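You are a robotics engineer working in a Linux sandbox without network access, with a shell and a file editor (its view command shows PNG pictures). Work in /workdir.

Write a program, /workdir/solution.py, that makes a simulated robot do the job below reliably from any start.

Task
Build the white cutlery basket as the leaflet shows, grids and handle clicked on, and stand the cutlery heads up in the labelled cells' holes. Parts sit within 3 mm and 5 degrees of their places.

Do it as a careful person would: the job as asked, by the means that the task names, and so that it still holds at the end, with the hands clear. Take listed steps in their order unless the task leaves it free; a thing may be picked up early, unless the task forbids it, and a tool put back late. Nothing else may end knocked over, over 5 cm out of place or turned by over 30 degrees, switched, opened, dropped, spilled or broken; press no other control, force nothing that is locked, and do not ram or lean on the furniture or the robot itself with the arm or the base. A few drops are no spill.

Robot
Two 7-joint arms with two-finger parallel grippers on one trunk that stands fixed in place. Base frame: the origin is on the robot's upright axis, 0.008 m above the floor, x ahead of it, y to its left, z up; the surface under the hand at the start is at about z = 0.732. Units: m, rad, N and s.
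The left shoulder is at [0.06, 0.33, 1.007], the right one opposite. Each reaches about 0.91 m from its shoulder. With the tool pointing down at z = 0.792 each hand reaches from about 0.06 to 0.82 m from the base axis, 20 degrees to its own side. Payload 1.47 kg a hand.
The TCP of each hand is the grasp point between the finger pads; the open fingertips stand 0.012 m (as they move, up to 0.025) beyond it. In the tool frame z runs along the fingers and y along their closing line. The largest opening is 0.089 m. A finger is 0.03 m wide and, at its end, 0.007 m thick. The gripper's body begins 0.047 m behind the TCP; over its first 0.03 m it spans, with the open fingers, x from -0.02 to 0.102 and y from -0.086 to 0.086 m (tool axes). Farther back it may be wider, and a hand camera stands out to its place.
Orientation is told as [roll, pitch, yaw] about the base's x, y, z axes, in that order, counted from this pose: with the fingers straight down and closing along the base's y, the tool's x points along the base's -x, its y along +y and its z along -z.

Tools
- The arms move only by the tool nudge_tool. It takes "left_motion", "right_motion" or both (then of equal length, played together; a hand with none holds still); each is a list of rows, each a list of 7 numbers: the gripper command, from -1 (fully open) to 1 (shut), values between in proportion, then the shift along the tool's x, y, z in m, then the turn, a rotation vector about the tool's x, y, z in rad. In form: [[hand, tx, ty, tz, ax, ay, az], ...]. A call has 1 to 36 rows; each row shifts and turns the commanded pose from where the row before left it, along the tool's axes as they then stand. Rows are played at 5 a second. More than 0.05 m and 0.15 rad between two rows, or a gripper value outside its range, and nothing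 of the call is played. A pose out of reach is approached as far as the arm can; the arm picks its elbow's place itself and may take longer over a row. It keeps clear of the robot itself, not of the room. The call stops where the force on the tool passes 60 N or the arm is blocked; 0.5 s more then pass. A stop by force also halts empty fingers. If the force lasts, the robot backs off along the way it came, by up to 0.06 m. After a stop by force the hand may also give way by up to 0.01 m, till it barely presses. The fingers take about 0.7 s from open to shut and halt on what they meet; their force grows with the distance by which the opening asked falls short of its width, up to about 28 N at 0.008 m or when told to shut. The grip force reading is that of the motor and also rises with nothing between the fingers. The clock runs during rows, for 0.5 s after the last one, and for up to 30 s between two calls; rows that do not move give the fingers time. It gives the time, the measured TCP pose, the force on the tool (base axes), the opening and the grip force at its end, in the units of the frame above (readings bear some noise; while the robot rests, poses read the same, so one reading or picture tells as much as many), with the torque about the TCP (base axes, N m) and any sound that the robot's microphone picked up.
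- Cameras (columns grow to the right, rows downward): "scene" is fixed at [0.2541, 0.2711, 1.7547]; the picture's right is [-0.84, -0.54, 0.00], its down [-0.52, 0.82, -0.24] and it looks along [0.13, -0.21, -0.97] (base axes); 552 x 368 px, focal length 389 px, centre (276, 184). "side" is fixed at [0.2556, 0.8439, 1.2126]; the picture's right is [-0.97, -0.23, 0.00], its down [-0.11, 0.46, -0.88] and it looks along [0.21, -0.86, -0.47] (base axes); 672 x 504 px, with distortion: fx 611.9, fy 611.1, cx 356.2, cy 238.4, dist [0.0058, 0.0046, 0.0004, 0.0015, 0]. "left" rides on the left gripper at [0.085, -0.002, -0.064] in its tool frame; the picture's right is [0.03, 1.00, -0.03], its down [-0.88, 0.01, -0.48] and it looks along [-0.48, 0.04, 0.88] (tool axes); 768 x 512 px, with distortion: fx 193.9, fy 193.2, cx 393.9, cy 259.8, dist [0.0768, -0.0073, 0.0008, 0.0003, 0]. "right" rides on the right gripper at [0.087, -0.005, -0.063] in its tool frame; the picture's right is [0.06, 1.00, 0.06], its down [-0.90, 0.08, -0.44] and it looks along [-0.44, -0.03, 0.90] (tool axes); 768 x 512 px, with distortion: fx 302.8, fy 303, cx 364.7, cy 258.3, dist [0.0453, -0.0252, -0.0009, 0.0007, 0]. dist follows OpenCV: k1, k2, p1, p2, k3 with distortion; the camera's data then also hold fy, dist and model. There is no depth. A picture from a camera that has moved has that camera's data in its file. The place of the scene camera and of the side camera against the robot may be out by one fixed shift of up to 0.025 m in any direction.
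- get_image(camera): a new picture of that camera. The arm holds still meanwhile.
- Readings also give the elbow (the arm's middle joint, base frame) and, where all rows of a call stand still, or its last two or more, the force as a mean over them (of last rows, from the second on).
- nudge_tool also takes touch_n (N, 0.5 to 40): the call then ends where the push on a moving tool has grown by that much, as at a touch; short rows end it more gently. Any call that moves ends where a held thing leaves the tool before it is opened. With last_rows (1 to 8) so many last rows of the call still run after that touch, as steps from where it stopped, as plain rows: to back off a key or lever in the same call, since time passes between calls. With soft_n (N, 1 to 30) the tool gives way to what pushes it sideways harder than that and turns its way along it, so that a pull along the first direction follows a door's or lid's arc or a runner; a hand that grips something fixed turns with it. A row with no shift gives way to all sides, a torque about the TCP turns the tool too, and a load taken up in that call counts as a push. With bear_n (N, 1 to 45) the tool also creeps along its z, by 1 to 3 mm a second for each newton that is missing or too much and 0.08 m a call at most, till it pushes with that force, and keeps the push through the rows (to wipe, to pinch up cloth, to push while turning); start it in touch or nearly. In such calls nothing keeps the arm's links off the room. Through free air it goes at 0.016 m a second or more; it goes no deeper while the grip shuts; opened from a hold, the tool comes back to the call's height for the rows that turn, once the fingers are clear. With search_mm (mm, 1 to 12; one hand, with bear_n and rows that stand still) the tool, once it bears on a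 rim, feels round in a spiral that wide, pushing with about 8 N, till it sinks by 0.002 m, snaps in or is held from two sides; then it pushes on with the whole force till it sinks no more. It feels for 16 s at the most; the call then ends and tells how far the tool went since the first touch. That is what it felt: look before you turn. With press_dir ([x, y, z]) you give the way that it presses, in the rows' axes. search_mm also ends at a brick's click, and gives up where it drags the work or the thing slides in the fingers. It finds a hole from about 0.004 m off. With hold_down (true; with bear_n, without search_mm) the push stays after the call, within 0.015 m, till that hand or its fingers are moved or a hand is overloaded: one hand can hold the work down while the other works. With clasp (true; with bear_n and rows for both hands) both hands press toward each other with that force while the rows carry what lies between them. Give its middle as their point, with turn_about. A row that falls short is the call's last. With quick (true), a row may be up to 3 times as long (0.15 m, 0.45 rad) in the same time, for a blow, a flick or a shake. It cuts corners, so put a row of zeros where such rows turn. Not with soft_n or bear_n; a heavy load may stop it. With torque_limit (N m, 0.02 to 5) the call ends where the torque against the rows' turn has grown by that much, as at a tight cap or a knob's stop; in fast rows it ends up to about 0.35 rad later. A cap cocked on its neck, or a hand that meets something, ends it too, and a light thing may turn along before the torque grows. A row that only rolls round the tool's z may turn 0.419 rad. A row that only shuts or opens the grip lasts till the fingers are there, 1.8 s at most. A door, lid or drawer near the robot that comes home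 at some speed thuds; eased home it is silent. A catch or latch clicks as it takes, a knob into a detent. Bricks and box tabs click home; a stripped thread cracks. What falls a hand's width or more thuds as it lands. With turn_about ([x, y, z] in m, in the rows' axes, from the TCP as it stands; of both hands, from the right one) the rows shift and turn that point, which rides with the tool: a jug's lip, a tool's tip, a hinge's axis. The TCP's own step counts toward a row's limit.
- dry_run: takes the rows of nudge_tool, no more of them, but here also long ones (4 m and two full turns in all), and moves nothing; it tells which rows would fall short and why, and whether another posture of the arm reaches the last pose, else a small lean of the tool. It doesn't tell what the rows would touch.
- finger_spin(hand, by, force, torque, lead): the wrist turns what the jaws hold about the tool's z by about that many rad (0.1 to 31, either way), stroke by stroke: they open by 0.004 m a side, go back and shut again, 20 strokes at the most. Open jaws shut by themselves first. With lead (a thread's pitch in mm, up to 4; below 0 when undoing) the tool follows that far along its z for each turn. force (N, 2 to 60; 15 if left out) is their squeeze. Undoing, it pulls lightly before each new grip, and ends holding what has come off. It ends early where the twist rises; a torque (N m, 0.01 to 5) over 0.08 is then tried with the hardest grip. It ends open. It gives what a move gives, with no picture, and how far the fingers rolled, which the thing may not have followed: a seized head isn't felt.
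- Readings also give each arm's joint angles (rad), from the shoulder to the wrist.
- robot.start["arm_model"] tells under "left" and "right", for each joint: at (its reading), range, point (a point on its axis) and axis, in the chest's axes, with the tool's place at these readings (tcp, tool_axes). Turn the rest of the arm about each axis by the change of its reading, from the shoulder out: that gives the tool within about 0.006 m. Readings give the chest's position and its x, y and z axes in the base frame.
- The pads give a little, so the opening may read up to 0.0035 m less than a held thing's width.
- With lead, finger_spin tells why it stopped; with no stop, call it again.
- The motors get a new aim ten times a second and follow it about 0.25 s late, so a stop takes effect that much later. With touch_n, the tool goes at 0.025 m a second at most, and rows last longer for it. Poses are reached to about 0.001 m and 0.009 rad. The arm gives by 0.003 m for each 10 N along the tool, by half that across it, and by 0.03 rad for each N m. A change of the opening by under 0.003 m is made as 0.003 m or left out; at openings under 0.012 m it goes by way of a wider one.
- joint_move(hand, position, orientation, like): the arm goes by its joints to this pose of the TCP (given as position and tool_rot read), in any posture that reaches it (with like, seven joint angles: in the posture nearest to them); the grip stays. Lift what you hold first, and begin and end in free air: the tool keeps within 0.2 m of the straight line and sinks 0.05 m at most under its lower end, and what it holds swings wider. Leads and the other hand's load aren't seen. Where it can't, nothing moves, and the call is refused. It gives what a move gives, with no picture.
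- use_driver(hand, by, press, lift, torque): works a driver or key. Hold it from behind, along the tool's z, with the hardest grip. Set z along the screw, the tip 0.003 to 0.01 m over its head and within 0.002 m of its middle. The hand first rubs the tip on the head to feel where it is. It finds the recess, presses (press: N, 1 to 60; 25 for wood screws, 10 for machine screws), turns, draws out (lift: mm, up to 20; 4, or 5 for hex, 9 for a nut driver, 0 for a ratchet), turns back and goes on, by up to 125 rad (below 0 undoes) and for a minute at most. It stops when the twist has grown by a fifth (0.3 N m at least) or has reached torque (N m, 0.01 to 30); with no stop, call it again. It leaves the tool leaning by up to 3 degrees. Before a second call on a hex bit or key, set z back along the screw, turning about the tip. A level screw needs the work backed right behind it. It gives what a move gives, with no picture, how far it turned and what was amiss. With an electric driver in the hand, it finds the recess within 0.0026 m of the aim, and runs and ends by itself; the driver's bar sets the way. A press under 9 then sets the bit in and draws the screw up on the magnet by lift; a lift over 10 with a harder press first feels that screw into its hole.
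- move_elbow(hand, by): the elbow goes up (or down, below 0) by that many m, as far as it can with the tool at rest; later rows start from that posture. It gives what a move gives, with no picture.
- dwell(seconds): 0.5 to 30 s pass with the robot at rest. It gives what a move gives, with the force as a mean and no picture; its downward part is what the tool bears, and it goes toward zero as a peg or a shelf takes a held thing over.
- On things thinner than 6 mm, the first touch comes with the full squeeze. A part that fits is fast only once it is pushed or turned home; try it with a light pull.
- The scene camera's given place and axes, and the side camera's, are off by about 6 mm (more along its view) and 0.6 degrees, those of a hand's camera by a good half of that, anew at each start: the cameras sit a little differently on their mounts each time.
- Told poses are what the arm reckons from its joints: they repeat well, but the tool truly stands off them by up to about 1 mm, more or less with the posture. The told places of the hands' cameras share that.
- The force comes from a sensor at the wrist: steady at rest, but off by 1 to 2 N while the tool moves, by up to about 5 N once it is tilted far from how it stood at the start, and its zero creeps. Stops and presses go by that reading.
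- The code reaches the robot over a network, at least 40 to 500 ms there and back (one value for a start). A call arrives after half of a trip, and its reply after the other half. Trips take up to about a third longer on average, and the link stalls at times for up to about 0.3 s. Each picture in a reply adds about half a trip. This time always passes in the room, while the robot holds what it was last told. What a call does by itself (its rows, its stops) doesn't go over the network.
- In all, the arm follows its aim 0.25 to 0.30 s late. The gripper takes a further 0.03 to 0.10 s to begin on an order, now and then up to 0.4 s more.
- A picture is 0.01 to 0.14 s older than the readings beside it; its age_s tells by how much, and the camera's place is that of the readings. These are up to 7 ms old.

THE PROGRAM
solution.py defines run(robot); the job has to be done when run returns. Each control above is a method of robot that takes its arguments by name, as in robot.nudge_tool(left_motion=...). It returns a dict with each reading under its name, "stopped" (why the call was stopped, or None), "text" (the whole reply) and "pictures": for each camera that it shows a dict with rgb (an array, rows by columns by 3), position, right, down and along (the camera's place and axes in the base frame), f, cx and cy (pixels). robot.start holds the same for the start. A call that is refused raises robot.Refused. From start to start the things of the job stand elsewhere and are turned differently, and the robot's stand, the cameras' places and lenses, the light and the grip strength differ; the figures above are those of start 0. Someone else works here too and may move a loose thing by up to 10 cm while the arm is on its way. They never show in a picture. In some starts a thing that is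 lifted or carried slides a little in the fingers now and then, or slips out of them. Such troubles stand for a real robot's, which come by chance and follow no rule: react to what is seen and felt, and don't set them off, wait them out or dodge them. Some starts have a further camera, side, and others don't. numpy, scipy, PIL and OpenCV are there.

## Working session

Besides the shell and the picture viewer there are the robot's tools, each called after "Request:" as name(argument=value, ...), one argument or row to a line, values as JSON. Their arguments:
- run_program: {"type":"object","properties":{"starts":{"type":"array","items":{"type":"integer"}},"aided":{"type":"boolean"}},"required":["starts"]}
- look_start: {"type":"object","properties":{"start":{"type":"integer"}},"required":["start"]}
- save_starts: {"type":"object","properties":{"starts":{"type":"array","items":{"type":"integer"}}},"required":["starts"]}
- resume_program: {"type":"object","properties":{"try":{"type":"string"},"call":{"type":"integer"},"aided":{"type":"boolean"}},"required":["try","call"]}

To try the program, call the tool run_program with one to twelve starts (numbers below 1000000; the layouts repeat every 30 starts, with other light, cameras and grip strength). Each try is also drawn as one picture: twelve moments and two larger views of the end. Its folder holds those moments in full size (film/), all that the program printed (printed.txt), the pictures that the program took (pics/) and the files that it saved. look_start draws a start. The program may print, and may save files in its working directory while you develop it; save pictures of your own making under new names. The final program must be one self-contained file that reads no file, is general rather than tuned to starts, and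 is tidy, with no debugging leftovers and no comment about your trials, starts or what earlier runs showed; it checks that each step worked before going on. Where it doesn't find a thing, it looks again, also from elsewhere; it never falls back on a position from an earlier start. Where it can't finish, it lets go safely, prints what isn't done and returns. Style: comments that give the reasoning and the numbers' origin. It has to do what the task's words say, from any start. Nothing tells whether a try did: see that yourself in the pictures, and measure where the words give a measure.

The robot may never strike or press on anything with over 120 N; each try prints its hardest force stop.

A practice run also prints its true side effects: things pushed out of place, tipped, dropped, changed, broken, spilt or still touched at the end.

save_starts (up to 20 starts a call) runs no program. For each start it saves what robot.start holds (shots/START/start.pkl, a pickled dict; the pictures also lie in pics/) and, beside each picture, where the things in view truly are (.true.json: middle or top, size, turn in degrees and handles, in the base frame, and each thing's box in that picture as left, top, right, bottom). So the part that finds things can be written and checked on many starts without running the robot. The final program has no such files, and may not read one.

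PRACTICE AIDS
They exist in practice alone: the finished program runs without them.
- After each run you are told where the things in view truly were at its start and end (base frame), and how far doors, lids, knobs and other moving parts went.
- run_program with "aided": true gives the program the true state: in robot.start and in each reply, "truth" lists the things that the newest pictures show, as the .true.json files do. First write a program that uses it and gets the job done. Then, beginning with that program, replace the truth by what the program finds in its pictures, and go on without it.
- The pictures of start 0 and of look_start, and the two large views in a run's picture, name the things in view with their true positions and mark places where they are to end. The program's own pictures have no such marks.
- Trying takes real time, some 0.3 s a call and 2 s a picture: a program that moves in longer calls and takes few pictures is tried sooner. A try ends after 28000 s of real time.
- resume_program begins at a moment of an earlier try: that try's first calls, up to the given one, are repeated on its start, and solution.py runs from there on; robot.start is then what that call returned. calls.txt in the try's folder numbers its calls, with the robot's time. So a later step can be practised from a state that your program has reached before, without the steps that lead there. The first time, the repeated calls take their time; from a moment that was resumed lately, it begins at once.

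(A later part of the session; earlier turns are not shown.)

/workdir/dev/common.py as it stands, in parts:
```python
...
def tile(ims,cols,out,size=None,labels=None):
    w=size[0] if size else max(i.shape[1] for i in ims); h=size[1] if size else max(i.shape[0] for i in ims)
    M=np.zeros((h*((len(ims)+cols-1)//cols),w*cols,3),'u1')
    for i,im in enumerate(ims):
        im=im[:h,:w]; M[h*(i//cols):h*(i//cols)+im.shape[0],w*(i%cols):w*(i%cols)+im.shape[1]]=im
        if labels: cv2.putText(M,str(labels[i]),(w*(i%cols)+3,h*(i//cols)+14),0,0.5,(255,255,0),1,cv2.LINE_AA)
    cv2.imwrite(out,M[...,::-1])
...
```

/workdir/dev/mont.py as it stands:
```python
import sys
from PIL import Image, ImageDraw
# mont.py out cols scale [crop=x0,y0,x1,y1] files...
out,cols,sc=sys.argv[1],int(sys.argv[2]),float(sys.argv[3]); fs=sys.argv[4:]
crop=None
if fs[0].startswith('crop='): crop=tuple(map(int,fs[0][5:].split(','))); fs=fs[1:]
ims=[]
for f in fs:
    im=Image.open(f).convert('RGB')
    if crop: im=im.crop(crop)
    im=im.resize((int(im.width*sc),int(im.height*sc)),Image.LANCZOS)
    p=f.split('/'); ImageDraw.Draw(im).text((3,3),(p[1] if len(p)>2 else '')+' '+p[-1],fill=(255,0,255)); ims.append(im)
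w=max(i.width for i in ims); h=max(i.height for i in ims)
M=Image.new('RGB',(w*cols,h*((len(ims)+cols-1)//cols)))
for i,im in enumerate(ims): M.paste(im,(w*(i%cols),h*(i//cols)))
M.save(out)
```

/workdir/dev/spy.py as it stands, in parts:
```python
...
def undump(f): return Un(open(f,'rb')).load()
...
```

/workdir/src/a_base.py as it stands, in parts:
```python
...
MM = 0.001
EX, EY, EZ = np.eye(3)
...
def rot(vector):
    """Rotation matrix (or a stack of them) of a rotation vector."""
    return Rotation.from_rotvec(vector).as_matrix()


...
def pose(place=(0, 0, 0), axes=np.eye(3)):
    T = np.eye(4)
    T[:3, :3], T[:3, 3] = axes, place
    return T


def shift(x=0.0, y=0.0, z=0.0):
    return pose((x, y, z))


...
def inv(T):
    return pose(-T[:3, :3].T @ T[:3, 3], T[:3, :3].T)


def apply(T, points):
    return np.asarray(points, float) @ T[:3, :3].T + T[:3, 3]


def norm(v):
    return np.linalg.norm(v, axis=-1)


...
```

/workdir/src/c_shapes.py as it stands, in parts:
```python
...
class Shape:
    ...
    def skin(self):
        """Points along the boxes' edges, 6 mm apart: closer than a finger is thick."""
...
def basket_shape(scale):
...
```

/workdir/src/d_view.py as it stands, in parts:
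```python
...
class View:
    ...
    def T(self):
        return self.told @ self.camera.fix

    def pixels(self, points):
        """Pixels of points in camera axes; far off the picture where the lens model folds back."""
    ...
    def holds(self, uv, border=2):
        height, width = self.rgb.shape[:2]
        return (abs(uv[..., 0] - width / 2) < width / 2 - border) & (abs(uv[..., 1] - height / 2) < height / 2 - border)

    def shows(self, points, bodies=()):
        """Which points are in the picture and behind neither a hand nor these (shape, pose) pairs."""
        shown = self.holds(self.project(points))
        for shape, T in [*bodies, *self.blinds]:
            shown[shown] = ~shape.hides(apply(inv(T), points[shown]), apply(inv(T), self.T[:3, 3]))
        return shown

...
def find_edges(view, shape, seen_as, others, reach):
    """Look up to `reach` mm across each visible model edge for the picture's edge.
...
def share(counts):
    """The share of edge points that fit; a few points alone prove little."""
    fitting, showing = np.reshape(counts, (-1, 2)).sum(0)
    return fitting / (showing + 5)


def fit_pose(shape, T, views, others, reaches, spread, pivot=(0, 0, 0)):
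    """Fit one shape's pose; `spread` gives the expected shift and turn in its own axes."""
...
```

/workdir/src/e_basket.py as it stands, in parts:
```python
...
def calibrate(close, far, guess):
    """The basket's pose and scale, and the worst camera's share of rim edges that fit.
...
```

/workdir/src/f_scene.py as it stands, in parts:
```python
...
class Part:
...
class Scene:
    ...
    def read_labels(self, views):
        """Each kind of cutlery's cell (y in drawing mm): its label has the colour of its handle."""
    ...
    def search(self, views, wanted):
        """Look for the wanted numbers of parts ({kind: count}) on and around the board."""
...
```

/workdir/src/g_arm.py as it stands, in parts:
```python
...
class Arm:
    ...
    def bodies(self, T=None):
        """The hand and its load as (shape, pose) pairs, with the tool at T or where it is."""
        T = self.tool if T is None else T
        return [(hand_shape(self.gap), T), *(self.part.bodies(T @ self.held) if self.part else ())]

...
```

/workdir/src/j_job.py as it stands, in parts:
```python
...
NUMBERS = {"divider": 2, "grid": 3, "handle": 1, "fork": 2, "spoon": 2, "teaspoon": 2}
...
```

Request:
run_program(
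  starts=[0,1,7,11,12,13,16,21,24,27],
  aided=true,
)

```text
start 0: the program ran to its end; ended at 90 s after 62 calls; force stops 0; side effects: none; picture: runs/013_start0/film.png
truly, at the start (base frame, m): grey divider middle [0.427, 0.234, 0.781], turned -92.0 degrees; grey divider middle [0.425, 0.191, 0.781], turned -92.0 degrees; blue fork middle [0.399, -0.142, 0.76], turned -92.0 degrees; blue fork middle [0.395, -0.249, 0.76], turned -92.0 degrees; red spoon middle [0.391, -0.285, 0.76], turned -92.0 degrees; red spoon middle [0.396, -0.178, 0.76], turned -92.0 degrees; yellow teaspoon middle [0.38, -0.213, 0.76], turned -92.0 degrees; yellow teaspoon middle [0.375, -0.32, 0.76], turned -92.0 degrees; teal grid middle [0.298, 0.371, 0.752], turned 136.0 degrees; teal grid middle [0.334, 0.148, 0.752], turned 74.0 degrees; teal grid middle [0.467, 0.33, 0.752], turned 8.0 degrees; teal handle middle [0.543, 0.259, 0.792], turned 50.0 degrees; white cutlery basket middle [0.463, 0.02, 0.783], turned -92.0 degrees; cutlery basket board middle [0.418, 0.021, 0.748], turned -92.0 degrees; basket leaflet middle [0.744, 0.058, 0.865], turned -105.0 degrees
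truly, at the end (base frame, m): grey divider middle [0.427, 0.234, 0.781], turned -92.0 degrees; grey divider middle [0.425, 0.191, 0.781], turned -92.0 degrees; blue fork middle [0.399, -0.142, 0.76], turned -92.0 degrees; blue fork middle [0.395, -0.249, 0.76], turned -92.0 degrees; red spoon middle [0.391, -0.285, 0.76], turned -92.0 degrees; red spoon middle [0.396, -0.178, 0.76], turned -92.0 degrees; yellow teaspoon middle [0.38, -0.213, 0.76], turned -92.0 degrees; yellow teaspoon middle [0.375, -0.32, 0.76], turned -92.0 degrees; teal grid middle [0.298, 0.371, 0.752], turned 136.0 degrees; teal grid middle [0.334, 0.148, 0.752], turned 74.0 degrees; teal grid middle [0.467, 0.33, 0.752], turned 8.0 degrees; teal handle middle [0.543, 0.259, 0.792], turned 50.0 degrees; white cutlery basket middle [0.463, 0.02, 0.783], turned -92.0 degrees; cutlery basket board middle [0.418, 0.021, 0.748], turned -92.0 degrees

start 1: the program ran to its end; ended at 88 s after 58 calls; force stops 0; side effects: none; picture: runs/013_start1/film.png
truly, at the start (base frame, m): grey divider middle [0.627, 0.205, 0.792], turned -83.0 degrees; grey divider middle [0.632, 0.163, 0.792], turned -83.0 degrees; blue fork middle [0.662, -0.167, 0.771], turned -83.0 degrees; blue fork middle [0.676, -0.272, 0.771], turned -83.0 degrees; red spoon middle [0.679, -0.308, 0.771], turned -83.0 degrees; red spoon middle [0.665, -0.202, 0.771], turned -83.0 degrees; yellow teaspoon middle [0.655, -0.239, 0.771], turned -83.0 degrees; yellow teaspoon middle [0.669, -0.345, 0.771], turned -83.0 degrees; teal grid middle [0.512, 0.038, 0.763], turned 85.0 degrees; teal grid middle [0.468, 0.248, 0.762], turned -173.0 degrees; teal grid middle [0.606, 0.281, 0.763], turned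 -169.0 degrees; teal handle middle [0.717, 0.25, 0.802], turned 149.0 degrees; white cutlery basket middle [0.698, 0.002, 0.794], turned -83.0 degrees; cutlery basket board middle [0.654, -0.004, 0.759], turned -83.0 degrees
truly, at the end (base frame, m): grey divider middle [0.627, 0.205, 0.792], turned -83.0 degrees; grey divider middle [0.632, 0.163, 0.792], turned -83.0 degrees; blue fork middle [0.662, -0.167, 0.771], turned -83.0 degrees; blue fork middle [0.676, -0.272, 0.771], turned -83.0 degrees; red spoon middle [0.679, -0.308, 0.771], turned -83.0 degrees; red spoon middle [0.665, -0.202, 0.771], turned -83.0 degrees; yellow teaspoon middle [0.655, -0.239, 0.771], turned -83.0 degrees; yellow teaspoon middle [0.669, -0.345, 0.771], turned -83.0 degrees; teal grid middle [0.512, 0.038, 0.763], turned 85.0 degrees; teal grid middle [0.468, 0.248, 0.762], turned -173.0 degrees; teal grid middle [0.606, 0.281, 0.763], turned -169.0 degrees; teal handle middle [0.717, 0.25, 0.802], turned 149.0 degrees

start 7: the program ran to its end; ended at 97 s after 59 calls; force stops 0; side effects: none; picture: runs/013_start7/film.png
truly, at the start (base frame, m): grey divider middle [0.529, 0.217, 0.794], turned -98.0 degrees; grey divider middle [0.523, 0.189, 0.794], turned -94.0 degrees; blue fork middle [0.485, -0.139, 0.773], turned -94.0 degrees; blue fork middle [0.477, -0.244, 0.773], turned -94.0 degrees; red spoon middle [0.473, -0.279, 0.773], turned -94.0 degrees; red spoon middle [0.481, -0.174, 0.773], turned -94.0 degrees; yellow teaspoon middle [0.464, -0.208, 0.773], turned -94.0 degrees; yellow teaspoon middle [0.468, -0.314, 0.773], turned -96.0 degrees; teal grid middle [0.422, 0.407, 0.762], turned 103.0 degrees; teal grid middle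 [0.413, 0.253, 0.765], turned 106.0 degrees; teal grid middle [0.552, 0.316, 0.765], turned 66.0 degrees; teal handle middle [0.622, 0.27, 0.805], turned -134.0 degrees; white cutlery basket middle [0.554, 0.018, 0.796], turned -94.0 degrees; cutlery basket board middle [0.51, 0.022, 0.762], turned -94.0 degrees
truly, at the end (base frame, m): grey divider middle [0.529, 0.217, 0.794], turned -98.0 degrees; grey divider middle [0.523, 0.189, 0.794], turned -94.0 degrees; blue fork middle [0.485, -0.139, 0.773], turned -94.0 degrees; blue fork middle [0.477, -0.244, 0.773], turned -94.0 degrees; red spoon middle [0.473, -0.279, 0.773], turned -94.0 degrees; red spoon middle [0.481, -0.174, 0.773], turned -94.0 degrees; yellow teaspoon middle [0.464, -0.208, 0.773], turned -94.0 degrees; yellow teaspoon middle [0.468, -0.314, 0.773], turned -96.0 degrees; teal grid middle [0.422, 0.407, 0.762], turned 103.0 degrees; teal grid middle [0.413, 0.253, 0.765], turned 106.0 degrees; teal grid middle [0.552, 0.316, 0.765], turned 66.0 degrees; teal handle middle [0.622, 0.27, 0.805], turned -134.0 degrees; white cutlery basket middle [0.554, 0.018, 0.796], turned -94.0 degrees; cutlery basket board middle [0.51, 0.022, 0.762], turned -94.0 degrees

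start 11: the program ran to its end; ended at 93 s after 60 calls; force stops 0; side effects: none; picture: runs/013_start11/film.png
truly, at the start (base frame, m): grey divider middle [0.44, 0.363, 0.795], turned -85.0 degrees; grey divider middle [0.444, 0.319, 0.795], turned -85.0 degrees; blue fork middle [0.461, -0.035, 0.772], turned -85.0 degrees; blue fork middle [0.471, -0.148, 0.772], turned -85.0 degrees; red spoon middle [0.472, -0.185, 0.772], turned -85.0 degrees; red spoon middle [0.462, -0.073, 0.772], turned -85.0 degrees; yellow teaspoon middle [0.433, -0.111, 0.77], turned -85.0 degrees; yellow teaspoon middle [0.46, -0.224, 0.772], turned -85.0 degrees; teal grid middle [0.327, 0.494, 0.764], turned 131.0 degrees; teal grid middle [0.302, 0.285, 0.764], turned -83.0 degrees; teal grid middle [0.46, 0.433, 0.764], turned -9.0 degrees; teal handle middle [0.563, 0.408, 0.806], turned -118.0 degrees; white cutlery basket middle [0.506, 0.144, 0.797], turned -85.0 degrees; cutlery basket board middle [0.459, 0.139, 0.76], turned -85.0 degrees; basket leaflet middle [0.764, 0.115, 0.876], turned -79.0 degrees
truly, at the end (base frame, m): grey divider middle [0.44, 0.363, 0.795], turned -85.0 degrees; grey divider middle [0.444, 0.319, 0.795], turned -85.0 degrees; blue fork middle [0.461, -0.035, 0.772], turned -85.0 degrees; blue fork middle [0.471, -0.148, 0.772], turned -85.0 degrees; red spoon middle [0.472, -0.185, 0.772], turned -85.0 degrees; red spoon middle [0.462, -0.073, 0.772], turned -85.0 degrees; yellow teaspoon middle [0.433, -0.111, 0.77], turned -85.0 degrees; yellow teaspoon middle [0.46, -0.224, 0.772], turned -85.0 degrees; teal grid middle [0.327, 0.494, 0.764], turned 131.0 degrees; teal grid middle [0.302, 0.285, 0.764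], turned -83.0 degrees; teal grid middle [0.46, 0.433, 0.764], turned -9.0 degrees; teal handle middle [0.563, 0.408, 0.806], turned -118.0 degrees; white cutlery basket middle [0.506, 0.144, 0.797], turned -85.0 degrees; cutlery basket board middle [0.459, 0.139, 0.76], turned -85.0 degrees

start 12: the program ran to its end; ended at 81 s after 59 calls; force stops 0; side effects: none; picture: runs/013_start12/film.png
truly, at the start (base frame, m): grey divider middle [0.583, 0.19, 0.778], turned -86.0 degrees; grey divider middle [0.571, 0.145, 0.778], turned -86.0 degrees; blue fork middle [0.595, -0.182, 0.758], turned -86.0 degrees; blue fork middle [0.602, -0.287, 0.758], turned -86.0 degrees; red spoon middle [0.603, -0.323, 0.758], turned -86.0 degrees; red spoon middle [0.596, -0.217, 0.758], turned -86.0 degrees; yellow teaspoon middle [0.584, -0.253, 0.758], turned -86.0 degrees; yellow teaspoon middle [0.591, -0.359, 0.758], turned -86.0 degrees; teal grid middle [0.462, 0.025, 0.75], turned -99.0 degrees; teal grid middle [0.452, 0.297, 0.75], turned -52.0 degrees; teal grid middle [0.584, 0.333, 0.75], turned 124.0 degrees; teal handle middle [0.674, 0.223, 0.789], turned 151.0 degrees
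truly, at the end (base frame, m): grey divider middle [0.583, 0.19, 0.778], turned -86.0 degrees; grey divider middle [0.571, 0.145, 0.778], turned -86.0 degrees; blue fork middle [0.595, -0.182, 0.758], turned -86.0 degrees; blue fork middle [0.602, -0.287, 0.758], turned -86.0 degrees; red spoon middle [0.603, -0.323, 0.758], turned -86.0 degrees; red spoon middle [0.596, -0.217, 0.758], turned -86.0 degrees; yellow teaspoon middle [0.584, -0.253, 0.758], turned -86.0 degrees; yellow teaspoon middle [0.591, -0.359, 0.758], turned -86.0 degrees; teal grid middle [0.462, 0.025, 0.75], turned -99.0 degrees; teal grid middle [0.452, 0.297, 0.75], turned -52.0 degrees; teal grid middle [0.584, 0.333, 0.75], turned 124.0 degrees; teal handle middle [0.674, 0.223, 0.789], turned 151.0 degrees

start 13: the program ran to its end; ended at 78 s after 58 calls; force stops 0; side effects: none; picture: runs/013_start13/film.png
truly, at the start (base frame, m): grey divider middle [0.636, 0.145, 0.791], turned -93.0 degrees; grey divider middle [0.634, 0.102, 0.791], turned -93.0 degrees; blue fork middle [0.606, -0.232, 0.77], turned -93.0 degrees; blue fork middle [0.601, -0.339, 0.77], turned -93.0 degrees; red spoon middle [0.598, -0.375, 0.77], turned -93.0 degrees; red spoon middle [0.603, -0.268, 0.77], turned -93.0 degrees; yellow teaspoon middle [0.587, -0.303, 0.77], turned -93.0 degrees; yellow teaspoon middle [0.582, -0.41, 0.77], turned -93.0 degrees; teal grid middle [0.51, 0.146, 0.762], turned 139.0 degrees; teal grid middle [0.651, 0.328, 0.753], turned 167.0 degrees; teal grid middle [0.642, 0.232, 0.762], turned 116.0 degrees; teal handle middle [0.734, 0.206, 0.802], turned 45.0 degrees; white cutlery basket middle [0.671, -0.07, 0.793], turned -93.0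 degrees; cutlery basket board middle [0.626, -0.068, 0.758], turned -93.0 degrees
truly, at the end (base frame, m): grey divider middle [0.636, 0.145, 0.791], turned -93.0 degrees; grey divider middle [0.634, 0.102, 0.791], turned -93.0 degrees; blue fork middle [0.606, -0.232, 0.77], turned -93.0 degrees; blue fork middle [0.601, -0.339, 0.77], turned -93.0 degrees; red spoon middle [0.598, -0.375, 0.77], turned -93.0 degrees; red spoon middle [0.603, -0.268, 0.77], turned -93.0 degrees; yellow teaspoon middle [0.587, -0.303, 0.77], turned -93.0 degrees; yellow teaspoon middle [0.582, -0.41, 0.77], turned -93.0 degrees; teal grid middle [0.51, 0.146, 0.762], turned 139.0 degrees; teal grid middle [0.651, 0.328, 0.753], turned 167.0 degrees; teal grid middle [0.642, 0.232, 0.762], turned 116.0 degrees; teal handle middle [0.734, 0.206, 0.802], turned 45.0 degrees; white cutlery basket middle [0.671, -0.07, 0.793], turned -93.0 degrees; cutlery basket board middle [0.626, -0.068, 0.758], turned -93.0 degrees

start 16: the program ran to its end; ended at 95 s after 59 calls; force stops 0; side effects: none; picture: runs/013_start16/film.png
truly, at the start (base frame, m): grey divider middle [0.551, 0.175, 0.784], turned -101.0 degrees; grey divider middle [0.538, 0.145, 0.784], turned -104.0 degrees; blue fork middle [0.467, -0.187, 0.764], turned -101.0 degrees; blue fork middle [0.446, -0.29, 0.764], turned -101.0 degrees; red spoon middle [0.437, -0.324, 0.764], turned -101.0 degrees; red spoon middle [0.458, -0.221, 0.764], turned -101.0 degrees; yellow teaspoon middle [0.428, -0.25, 0.764], turned -101.0 degrees; yellow teaspoon middle [0.416, -0.356, 0.764], turned -101.0 degrees; teal grid middle [0.428, 0.27, 0.756], turned 61.0 degrees; teal grid middle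 [0.455, 0.102, 0.756], turned -153.0 degrees; teal grid middle [0.566, 0.333, 0.753], turned -14.0 degrees; teal handle middle [0.664, 0.222, 0.795], turned -93.0 degrees; white cutlery basket middle [0.553, -0.039, 0.787], turned -101.0 degrees; cutlery basket board middle [0.51, -0.03, 0.752], turned -101.0 degrees
truly, at the end (base frame, m): grey divider middle [0.551, 0.175, 0.784], turned -101.0 degrees; grey divider middle [0.538, 0.145, 0.784], turned -104.0 degrees; blue fork middle [0.467, -0.187, 0.764], turned -101.0 degrees; blue fork middle [0.446, -0.29, 0.764], turned -101.0 degrees; red spoon middle [0.437, -0.324, 0.764], turned -101.0 degrees; red spoon middle [0.458, -0.221, 0.764], turned -101.0 degrees; yellow teaspoon middle [0.428, -0.25, 0.764], turned -101.0 degrees; yellow teaspoon middle [0.416, -0.356, 0.764], turned -101.0 degrees; teal grid middle [0.428, 0.27, 0.756], turned 61.0 degrees; teal grid middle [0.455, 0.102, 0.756], turned -153.0 degrees; teal grid middle [0.566, 0.333, 0.753], turned -14.0 degrees; teal handle middle [0.664, 0.222, 0.795], turned -93.0 degrees; white cutlery basket middle [0.553, -0.039, 0.787], turned -101.0 degrees; cutlery basket board middle [0.51, -0.03, 0.752], turned -101.0 degrees

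start 21: the program ran to its end; ended at 83 s after 58 calls; force stops 0; side effects: none; picture: runs/013_start21/film.png
truly, at the start (base frame, m): grey divider middle [0.594, 0.262, 0.779], turned -95.0 degrees; grey divider middle [0.591, 0.219, 0.779], turned -95.0 degrees; blue fork middle [0.55, -0.116, 0.758], turned -95.0 degrees; blue fork middle [0.541, -0.223, 0.758], turned -95.0 degrees; red spoon middle [0.536, -0.259, 0.758], turned -95.0 degrees; red spoon middle [0.545, -0.151, 0.758], turned -95.0 degrees; yellow teaspoon middle [0.528, -0.186, 0.758], turned -95.0 degrees; yellow teaspoon middle [0.519, -0.294, 0.758], turned -95.0 degrees; teal grid middle [0.442, 0.137, 0.75], turned 89.0 degrees; teal grid middle [0.463, 0.024, 0.75], turned -95.0 degrees; teal grid middle [0.631, 0.439, 0.741], turned 177.0 degrees; teal handle middle [0.715, 0.303, 0.79], turned -143.0 degrees; white cutlery basket middle [0.621, 0.044, 0.782], turned -95.0 degrees; cutlery basket board middle [0.576, 0.048, 0.746], turned -95.0 degrees
truly, at the end (base frame, m): grey divider middle [0.594, 0.262, 0.779], turned -95.0 degrees; grey divider middle [0.591, 0.219, 0.779], turned -95.0 degrees; blue fork middle [0.55, -0.116, 0.758], turned -95.0 degrees; blue fork middle [0.541, -0.223, 0.758], turned -95.0 degrees; red spoon middle [0.536, -0.259, 0.758], turned -95.0 degrees; red spoon middle [0.545, -0.151, 0.758], turned -95.0 degrees; yellow teaspoon middle [0.528, -0.186, 0.758], turned -95.0 degrees; yellow teaspoon middle [0.519, -0.294, 0.758], turned -95.0 degrees; teal grid middle [0.442, 0.137, 0.75], turned 89.0 degrees; teal grid middle [0.463, 0.024, 0.75], turned -95.0 degrees; teal grid middle [0.631, 0.439, 0.741],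 turned 177.0 degrees; teal handle middle [0.715, 0.303, 0.79], turned -143.0 degrees

start 24: the program ran to its end; ended at 89 s after 61 calls; force stops 0; side effects: none; picture: runs/013_start24/film.png
truly, at the start (base frame, m): grey divider middle [0.551, 0.227, 0.783], turned -80.0 degrees; grey divider middle [0.558, 0.184, 0.783], turned -80.0 degrees; blue fork middle [0.603, -0.156, 0.762], turned -80.0 degrees; blue fork middle [0.621, -0.265, 0.762], turned -80.0 degrees; red spoon middle [0.625, -0.301, 0.762], turned -80.0 degrees; red spoon middle [0.607, -0.193, 0.762], turned -80.0 degrees; yellow teaspoon middle [0.598, -0.231, 0.762], turned -80.0 degrees; yellow teaspoon middle [0.617, -0.34, 0.762], turned -80.0 degrees; teal grid middle [0.522, 0.108, 0.753], turned -3.0 degrees; teal grid middle [0.392, 0.291, 0.753], turned 77.0 degrees; teal grid middle [0.53, 0.356, 0.753], turned 61.0 degrees; teal handle middle [0.634, 0.308, 0.794], turned 156.0 degrees; white cutlery basket middle [0.632, 0.02, 0.786], turned -80.0 degrees; cutlery basket board middle [0.587, 0.012, 0.75], turned -80.0 degrees
truly, at the end (base frame, m): grey divider middle [0.551, 0.227, 0.783], turned -80.0 degrees; grey divider middle [0.558, 0.184, 0.783], turned -80.0 degrees; blue fork middle [0.603, -0.156, 0.762], turned -80.0 degrees; blue fork middle [0.621, -0.265, 0.762], turned -80.0 degrees; red spoon middle [0.625, -0.301, 0.762], turned -80.0 degrees; red spoon middle [0.607, -0.193, 0.762], turned -80.0 degrees; yellow teaspoon middle [0.598, -0.231, 0.762], turned -80.0 degrees; yellow teaspoon middle [0.617, -0.34, 0.762], turned -80.0 degrees; teal grid middle [0.522, 0.108, 0.753], turned -3.0 degrees; teal grid middle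 [0.392, 0.291, 0.753], turned 77.0 degrees; teal grid middle [0.53, 0.356, 0.753], turned 61.0 degrees; teal handle middle [0.634, 0.308, 0.794], turned 156.0 degrees

start 27: the program ran to its end; ended at 91 s after 60 calls; force stops 0; side effects: none; picture: runs/013_start27/film.png
truly, at the start (base frame, m): grey divider middle [0.37, 0.238, 0.79], turned -88.0 degrees; grey divider middle [0.394, 0.187, 0.79], turned -89.0 degrees; blue fork middle [0.385, -0.144, 0.769], turned -89.0 degrees; blue fork middle [0.386, -0.25, 0.769], turned -89.0 degrees; red spoon middle [0.385, -0.286, 0.769], turned -89.0 degrees; red spoon middle [0.384, -0.18, 0.769], turned -89.0 degrees; yellow teaspoon middle [0.37, -0.215, 0.769], turned -89.0 degrees; yellow teaspoon middle [0.371, -0.321, 0.769], turned -89.0 degrees; teal grid middle [0.244, 0.279, 0.761], turned 59.0 degrees; teal grid middle [0.259, 0.08, 0.761], turned 4.0 degrees; teal grid middle [0.426, 0.393, 0.759], turned -59.0 degrees; teal handle middle [0.474, 0.272, 0.801], turned 47.0 degrees; white cutlery basket middle [0.44, 0.019, 0.792], turned -89.0 degrees; cutlery basket board middle [0.396, 0.018, 0.757], turned -89.0 degrees
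truly, at the end (base frame, m): grey divider middle [0.37, 0.238, 0.79], turned -88.0 degrees; grey divider middle [0.394, 0.187, 0.79], turned -89.0 degrees; blue fork middle [0.385, -0.144, 0.769], turned -89.0 degrees; blue fork middle [0.386, -0.25, 0.769], turned -89.0 degrees; red spoon middle [0.385, -0.286, 0.769], turned -89.0 degrees; red spoon middle [0.384, -0.18, 0.769], turned -89.0 degrees; yellow teaspoon middle [0.37, -0.215, 0.769], turned -89.0 degrees; yellow teaspoon middle [0.371, -0.321, 0.769], turned -89.0 degrees; teal grid middle [0.244, 0.279, 0.761], turned 59.0 degrees; teal grid middle [0.259, 0.08, 0.761], turned 4.0 degrees; teal grid middle [0.426, 0.393, 0.759], turned -59.0 degrees; teal handle middle [0.474, 0.272, 0.801], turned 47.0 degrees; white cutlery basket middle [0.44, 0.019, 0.792], turned -89.0 degrees; cutlery basket board middle [0.396, 0.018, 0.757], turned -89.0 degrees
```

```bash
cd /workdir && grep -h -E "calib|!!|REF" runs/013_*/trace.txt | cut -c1-170; mkdir -p v; python3 dev/mont.py v/a.png 4 0.5 $(ls runs/013_start7/im/*left.png) $(ls runs/013_start7/im/*right.png | tail -3)
cat > dev/c2.py <<'E'
exec(open('dev/common.py').read()); exec(open('dev/spy.py').read())
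def truth(d):
    f=glob.glob(d+'/st/*truth.pkl'); T={}
    for n,ts in (undump(f[0]) if f else []):
        for t in ts: T[t['name'],tuple(np.round(t['centre'],2))]=t
    return list(T.values())
def drawfit(v,shape,T,others,size=(250,250),pad=12,reach=1.5):
    M=inv(v.T)@T; e=find_edges(v,shape,M,others,reach); P=v.pixels(apply(M,e.points)); A=v.pixels(apply(M,shape.skin if shape.boxes else e.points)); A=A[v.holds(A)]
    if not len(A): return np.zeros((size[1],size[0],3),'u1')
    lo=np.maximum(A.min(0)-pad,0).astype(int); hi=np.minimum(A.max(0)+pad,v.rgb.shape[1::-1]).astype(int); zoom=min(size[0]/(hi-lo)[0],size[1]/(hi-lo)[1])
    im=cv2.resize(v.rgb[lo[1]:hi[1],lo[0]:hi[0]]*v.camera.gain,None,fx=zoom,fy=zoom,interpolation=cv2.INTER_CUBIC).clip(0,255).astype('u1')
    err=np.sum(P*e.normals,1)-e.places
    for p,a,w,r in zip((P-lo+0.5)*zoom-0.5,err,e.clarity,e.reach): cv2.circle(im,(int(p[0]*16),int(p[1]*16)),18,(255,0,0) if w<=0.2 else (0,255,0) if abs(a)<r/2 else (255,0,255),-1,cv2.LINE_AA,4)
    return im
def centre(p):
    H=max(s.skin[:,2].max() for s,_ in p.bodies()); return apply(p.T,[0,0,H/2])
E
cat > dev/t11.py <<'E'
exec(open('dev/c2.py').read())
sh0=Scene.sharpen; Q=[]
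def sh(self,kind,T,views):
    r=sh0(self,kind,T,views); Q.append((kind.name,r[1],r[0])); return r
Scene.sharpen=sh
for d in sorted(glob.glob('runs/013_*')):
    if sys.argv[1:] and d.split('start')[1] not in sys.argv[1:]: continue
    S,V,W=undump(glob.glob(d+'/st/*search.pkl')[0]); T=truth(d); t1=time.time(); Q.clear()
    S=Scene(S.basket,S.unit/MM); lab=S.read_labels(V)
    S.search(V,dict(zip(S.kinds,(2,3,1,2,2,2))))
    print(d,'t %.1f'%(time.time()-t1),[y for _,y in lab],len(S.parts))
    for kind in S.kinds:
        o=[]; bad=sum(p.kind is kind for p in S.parts)<NUMBERS[kind.name]
        for p in S.parts:
            if p.kind is not kind: continue
            c=centre(p); t=min(T,key=lambda t:norm(c-t['centre'])); bad|=norm(c-t['centre'])>0.003
            o.append('%s tilt%.0f/%d'%(((c-t['centre'])*1000).round(1),np.degrees(np.arccos(p.T[2,2])),t.get('tilt',0)))
        if bad or not kind.head: print('  ',kind.name,*o,[int(100*q) for n,q,_ in Q if n==kind.name])
E
(OMP_NUM_THREADS=1 python3 dev/t11.py 0 7 13 > /tmp/o1 2>&1 & OMP_NUM_THREADS=1 python3 dev/t11.py 11 21 24 >/tmp/o2 2>&1; wait; cat /tmp/o1 /tmp/o2)
```

```text
62 90s calib 8 10 [455.27  19.73 743.81] k 0.9822 0.98 cpu 8.6
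58 88s calib 8 10 [690.64   0.62 754.66] k 0.9738 0.98 cpu 8.6
60 93s calib 8 10 [500.03 143.01 754.27] k 1.0406 0.96 cpu 9.29
16 23s !! posture differs [-0.06  0.02  0.37  2.23  0.93  0.51 -0.34] [0.291, 0.016, 0.019, 2.227, 0.929, 0.513, -0.333]
45 61s !! posture differs [-0.12  0.02  0.8   2.2  -0.77  1.04  1.04] [0.265, 0.017, 0.407, 2.203, -0.761, 1.035, 1.033]
59 81s calib 8 10 [634.57 -16.9  741.13] k 0.9697 0.96 cpu 8.54
51 67s !! posture differs [ 1.   -0.02 -1.11  2.33  0.99  0.73 -0.76] [0.325, -0.005, -0.447, 2.323, 1.005, 0.74, -0.773]
58 78s calib 8 10 [664.39 -69.68 753.98] k 0.9858 0.98 cpu 8.57
59 94s calib 8 10 [546.41 -37.26 748.48] k 0.9694 0.92 cpu 8.6
58 83s calib 8 10 [614.96  44.84 741.1 ] k 0.9920 0.95 cpu 9.36
19 29s !! posture differs [ 1.49 -0.01 -0.89  2.27 -0.9   0.9   1.12] [0.422, -0.007, 0.178, 2.271, -0.892, 0.895, 1.117]
55 80s REFUSED joint_move left it found no way there; nothing moved
61 89s calib 8 10 [625.14  18.34 744.86] k 1.0104 0.98 cpu 9.2
60 91s calib 8 10 [432.26  18.   753.28] k 0.9714 0.97 cpu 9.18
59 97s calib 8 10 [550.09  17.65 753.95] k 0.9724 0.9 cpu 8.37
runs/013_start0 t 67.5 [84.5, 0, -84.5] 10
   divider [52, 64, 49, 39, 50, 28, 33, 50, 34, 28, 28, 12]
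   grid [ 0.2  1.2 -0.7] tilt0/0 [-0.8 -0.  -0.6] tilt1/0 [ 0.2 -0.8  0.3] tilt0/0 [66, 94, 48, 92, 91, 53, 31, 90, 31, 43, 49, 41]
   handle [-0.3 -0.9 -0.5] tilt0/0 [90, 25, 40, 32, 23, 25, 22, 27, 25, 43, 22, 45]
runs/013_start13 t 64.7 [84.5, 0, -84.5] 8
   divider [ 14.3  76.6 -13.8] tilt92/0 [36, 72, 52, 73, 53, 39, 59, 55, 52, 51, 57, 44]
   grid [ 0.5 -0.4 -0.3] tilt0/0 [19, 94, 98, 23, 23, 19, 23, 98, 98, 22, 17, 29]
   handle [15, 25, 12, 24, 20, 24, 23, 23, 16, 32, 16, 19]
runs/013_start7 t 70.4 [84.5, 0, -84.5] 9
   divider [ 16.6  43.4 -17.1] tilt99/0 [49, 63, 54, 65, 45, 58, 59, 48, 33, 46, 55, 56]
   grid [ 2.4  0.6 -3.5] tilt12/11 [ 1.8 -0.4 -3.9] tilt8/0 [79, 81, 60, 68, 56, 84, 33, 35, 31, 41, 29, 40]
   handle [23, 21, 14, 11, 13, 10, 21, 13, 19, 21, 24, 6]
   fork [ 3.4 -1.6 -2.3] tilt90/90 [ 0.9 -1.9 -2. ] tilt90/90 [84, 86, 83, 84, 87, 83, 87, 87, 85, 83, 84, 88]
runs/013_start11 t 67.5 [84.5, 0, -84.5] 9
   divider [  5.7  81.2 -20.2] tilt88/0 [52, 43, 53, 39, 77, 48, 62, 66, 57, 65, 40, 45]
   grid [ 0.6  0.9 -1.9] tilt0/0 [ 0.3 -0.1 -2.5] tilt1/0 [48, 49, 86, 87, 28, 87, 86, 51, 25, 86, 26, 33]
   handle [ 1.6  0.7 -1.4] tilt0/0 [86, 24, 32, 22, 26, 26, 18, 19, 26, 15, 26, 28]
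   teaspoon [-0.2 -0.   0.5] tilt90/90 [42, 44, 45, 43, 43, 43, 66, 45, 67, 39, 43, 68]
runs/013_start21 t 68.0 [84.5, 0, -84.5] 9
   divider [ 15.5  11.6 -23.4] tilt169/0 [  6.9 -49.1 -13.9] tilt86/0 [32, 53, 54, 63, 66, 53, 55, 61, 50, 64, 63, 42]
   grid [ 0.5 -0.5 -1.3] tilt0/0 [39, 58, 86, 70, 49, 58, 46, 20, 33, 64, 20, 31]
   handle [38, 24, 40, 14, 17, 16, 38, 15, 17, 19, 37, 17]
runs/013_start24 t 62.6 [84.5, 0, -84.5] 9
   divider [ 24.  -76.6 -15. ] tilt90/0 [44, 49, 41, 67, 55, 44, 50, 47, 52, 47, 51, 50]
   grid [ 0.5  0.3 -0.4] tilt0/0 [-0.2 -0.1  0.2] tilt0/0 [86, 86, 91, 25, 27, 93, 54, 86, 35, 21, 25, 40]
   handle [31, 34, 17, 47, 45, 15, 31, 20, 34, 23, 37, 31]
```

View /workdir/v/a.png

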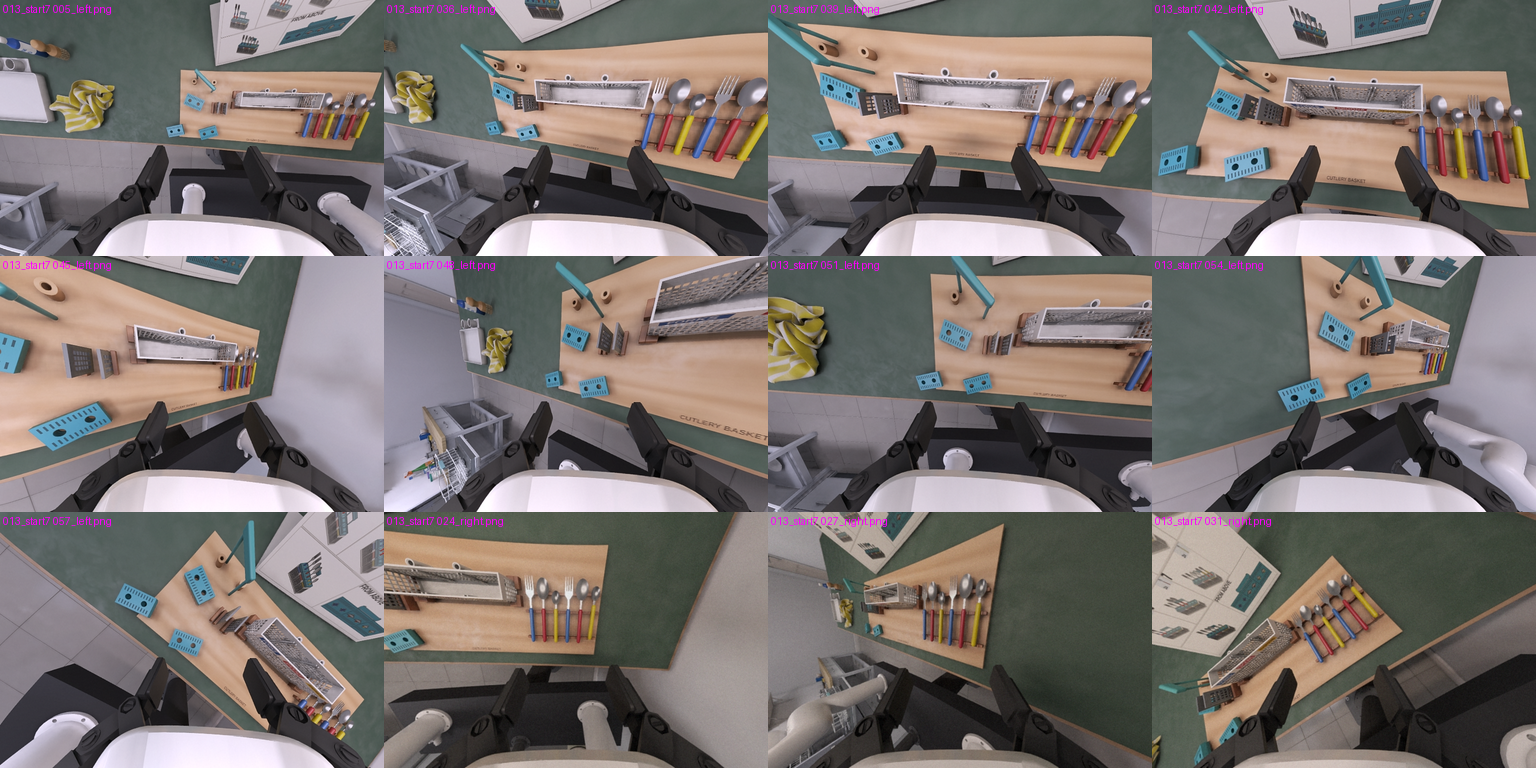

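```bash
cd /workdir && cat > dev/t12.py <<'E'
exec(open('dev/c2.py').read())
ims=[];lab=[]
for d in sorted(glob.glob('runs/013_*')):
    if sys.argv[1:] and d.split('start')[1] not in sys.argv[1:]: continue
    S,V,W=undump(glob.glob(d+'/st/*search.pkl')[0]); T=truth(d); S=Scene(S.basket,S.unit/MM)
    for kind in S.kinds[:3]:
        for t in T:
            if kind.name in t['name']: S.parts.append(Part(kind,pose(t['centre'],rot(EZ*np.radians(t['yaw']+(0 if kind.name=='divider' else 90)+(90 if kind.name=='divider' else 0))))@shift(z=-t['size'][2]/2)))
    o=[]
    for p in S.parts:
        others=S.bodies(p); seen=[v.shows(apply(p.T,p.kind.shape.skin[::5]),others).mean()*v.focal[0]/norm(v.T[:3,3]-p.middle) for v in V]; vs=[V[i] for i in np.argsort(seen)[-6:]]
        t0=time.time(); P2,c=fit_pose(p.kind.shape,p.T,vs,others,(4,2,1.5),[0.005]*3+[0.1]*3,p.kind.middle); t1=time.time()
        o.append('%s %d %s'%(p.kind.name[0],100*share(c),((apply(P2,p.kind.middle)-p.middle)*1000).round(1))); p.T=P2
        if p is S.parts[1]: ims+=[drawfit(w,p.kind.shape,P2,others) for w in vs]; lab+=['%s %s %d'%(d[-2:],w.hand[0],100*share(k)) for w,k in zip(vs,c)]
    print(d[-2:],*o,'%.2f'%(t1-t0))
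tile(ims,6,'v/a.png',(250,250),lab)
E
python3 dev/t12.py 0 7 13 21
```

```text
t0 d 93 [-0.3 -1.  -0.7] d 88 [-0.1  1.6 -0.6] g 93 [ 0.3  0.6 -0.3] g 93 [-0.8  0.1 -0.5] g 91 [-0.1 -0.6 -0.1] h 93 [-0.4 -1.  -0.6] 0.07
13 d 94 [ 0.2 -0.9  0.3] d 86 [0.2 1.  0.6] g 95 [ 0.6 -0.4 -0.3] g 92 [0.7 0.4 0.2] g 91 [ 0.1  0.  -0.2] h 95 [ 0.6  0.1 -0.1] 0.07
21 d 76 [ 0.9 -1.  -0.3] d 81 [ 0.5  0.8 -0.3] g 87 [ 0.6  0.3 -1.3] g 82 [ 0.7 -0.5 -1.2] g 89 [ 1.   1.1 -1.7] h 90 [ 1.2  0.  -1.7] 0.07
t7 d 60 [ 2.2 -1.5 -1. ] d 79 [ 3.2  0.2 -2.9] g 59 [ 2.4  1.4 -2.6] g 80 [ 2.7  1.4 -2.2] g 89 [ 3.4 -0.3 -4.6] h 82 [ 4.3 -0.6 -4.4] 0.07
```

View /workdir/v/a.png

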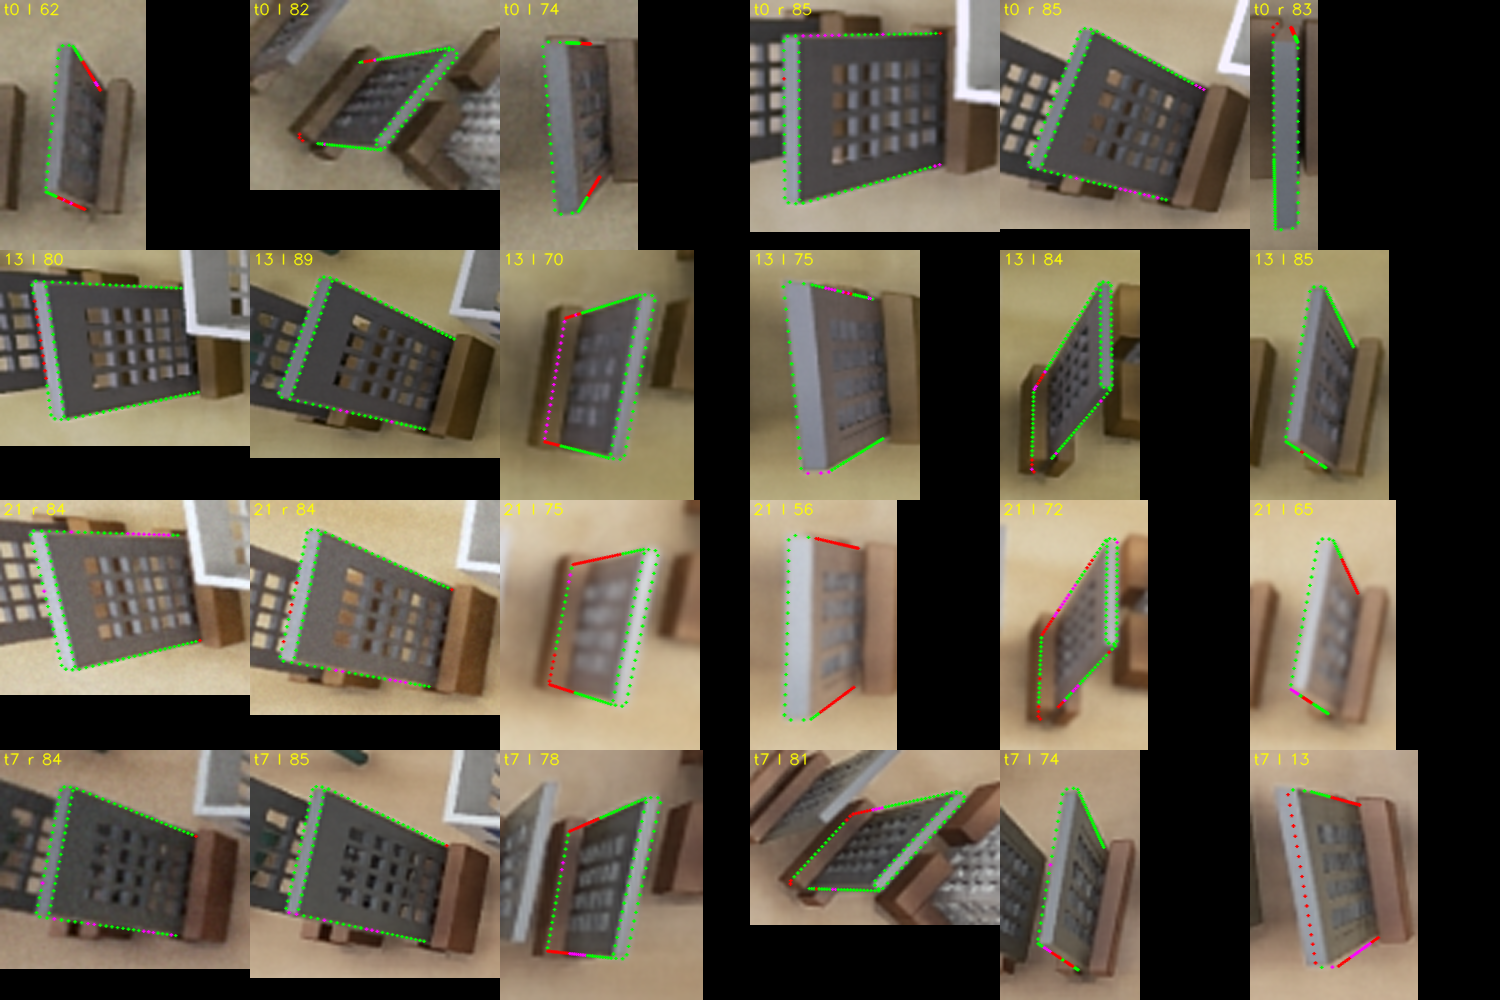

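```bash
cd /workdir && cat > dev/t13.py <<'E'
exec(open('dev/c2.py').read())
fe=fit_edges; L=[]
def fit_edges(*a,**k):
    r=fe(*a,**k); L.append(r); return r
for d in sorted(glob.glob('runs/013_*')):
    if sys.argv[1:] and d.split('start')[1] not in sys.argv[1:]: continue
    c,f,g=undump(glob.glob(d+'/st/*calib.pkl')[0]); T=truth(d); t0=time.time()
    B,k,q=calibrate(c,f,g); x,cn=L[-1]
    t=[t for t in T if t['name']=='white cutlery basket']; b=[t for t in T if 'board' in t['name']]
    if t: print(d[-2:],'k %.4f true %.4f'%(k,b[0]['size'][0]/.7455),(apply(B,np.array([7.25,0,40.6])*k*MM)-t[0]['centre'])*1000,'%.1fs'%(time.time()-t0))
    print('   fix',x[5:17]*1000,[int(100*share(k)) for k in cn], 'maxoff %.2f'%(abs(x[17:]).max()*1000))
    if len(sys.argv)==2:
        tile([drawfit(v,basket_shape(k),B,[],(500,260)) for v in c+f[:1]+f[-3:]],3,'v/a.png',(500,260),[v.n for v in c+f[:1]+f[-3:]])
E
python3 dev/t13.py; python3 dev/t13.py 7 >/dev/null
```

```text
t0 k 0.9822 true 0.9819 [-0.61 -0.57  0.69] 8.7s
   fix [-3.41  1.14  3.27 -1.68  0.47 -1.06 -1.31  4.11 -9.55  1.89  5.52  6.67] [95, 97, 97, 96, 97, 98, 98, 97, 95, 97, 96, 97, 92, 95, 93, 98, 92, 97] maxoff 0.25
t1 k 0.9738 true 0.9738 [-0.36 -0.47  0.2 ] 9.1s
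   fix [ 0.08 -0.69  2.14  4.93 -0.99  0.56 -0.04  1.28  4.39  2.04 -1.62 -2.1 ] [98, 98, 98, 97, 97, 98, 98, 96, 98, 97, 95, 97, 91, 95, 90, 93, 91, 95] maxoff 0.16
11 k 1.0406 true 1.0396 [ 1.55 -0.34 -0.48] 8.7s
   fix [ 1.53  0.65 -1.13 -0.92  9.19 -2.82 -0.25  1.16  5.93 -0.05 -1.43 -5.05] [98, 97, 97, 95, 92, 96, 97, 95, 89, 93, 94, 93, 92, 95, 96, 95, 90, 91] maxoff 0.20
12 k 0.9697 true 0.9685 [ 0.59  0.57 -0.5 ] 8.8s
   fix [ 0.32  0.19 -4.23 -5.24  6.83  0.44  0.16  0.84 -2.12 -2.58 -7.15  3.42] [97, 98, 98, 93, 96, 98, 98, 94, 97, 98, 95, 94, 94, 95, 96, 96, 82, 80] maxoff 0.22
13 k 0.9858 true 0.9846 [0.53 0.   1.  ] 8.9s
   fix [-0.73 -1.43 -5.56  1.21 -5.76 -7.61 -1.25 -0.44  7.76  1.85  0.43  1.37] [97, 98, 98, 98, 97, 97, 98, 96, 97, 97, 94, 93, 90, 93, 94, 96, 92, 95] maxoff 0.13
16 k 0.9694 true 0.9685 [0.31 0.39 0.83] 8.6s
   fix [ 0.7   1.34 -1.65  7.05 -5.72  0.88 -0.63 -1.98  1.42 -5.18  2.63 -3.  ] [97, 98, 97, 84, 97, 94, 98, 95, 97, 91, 96, 96, 27, 85, 90, 98, 91, 96] maxoff 0.31
21 k 0.9920 true 0.9899 [ 1.13  0.25 -0.62] 8.3s
   fix [ 0.26 -3.96  9.59  0.75  8.46 -0.46  1.78 -2.75  0.79 -1.2  -1.51 -2.63] [96, 97, 98, 97, 92, 94, 98, 95, 95, 97, 92, 93, 92, 94, 91, 95, 85, 88] maxoff 0.19
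24 k 1.0104 true 1.0087 [ 0.36 -0.44 -0.12] 8.5s
   fix [-1.42 -0.55 -6.26 -2.04 -1.4   3.04 -1.8   1.12  2.54 -0.7   1.33 -2.41] [98, 98, 98, 97, 96, 98, 98, 96, 96, 97, 96, 94, 94, 96, 93, 94, 90, 96] maxoff 0.15
27 k 0.9714 true 0.9712 [-0.7  -0.9   0.72] 8.4s
   fix [-0.44 -1.34 -5.24 -2.53  5.31  3.77  2.97  0.71  9.57  0.26  2.32 -6.56] [86, 98, 97, 97, 97, 97, 97, 91, 96, 97, 92, 96, 91, 97, 93, 94, 89, 95] maxoff 0.35
t7 k 0.9724 true 0.9685 [ 3.11 -0.9  -2.57] 8.8s
   fix [ -0.71 -11.46   1.49  -3.43   3.63   3.84   0.5   -6.74   5.09  -5.71   1.27   2.47] [93, 97, 98, 95, 97, 98, 92, 80, 88, 95, 95, 95, 88, 96, 94, 97, 12, 87] maxoff 0.66
```

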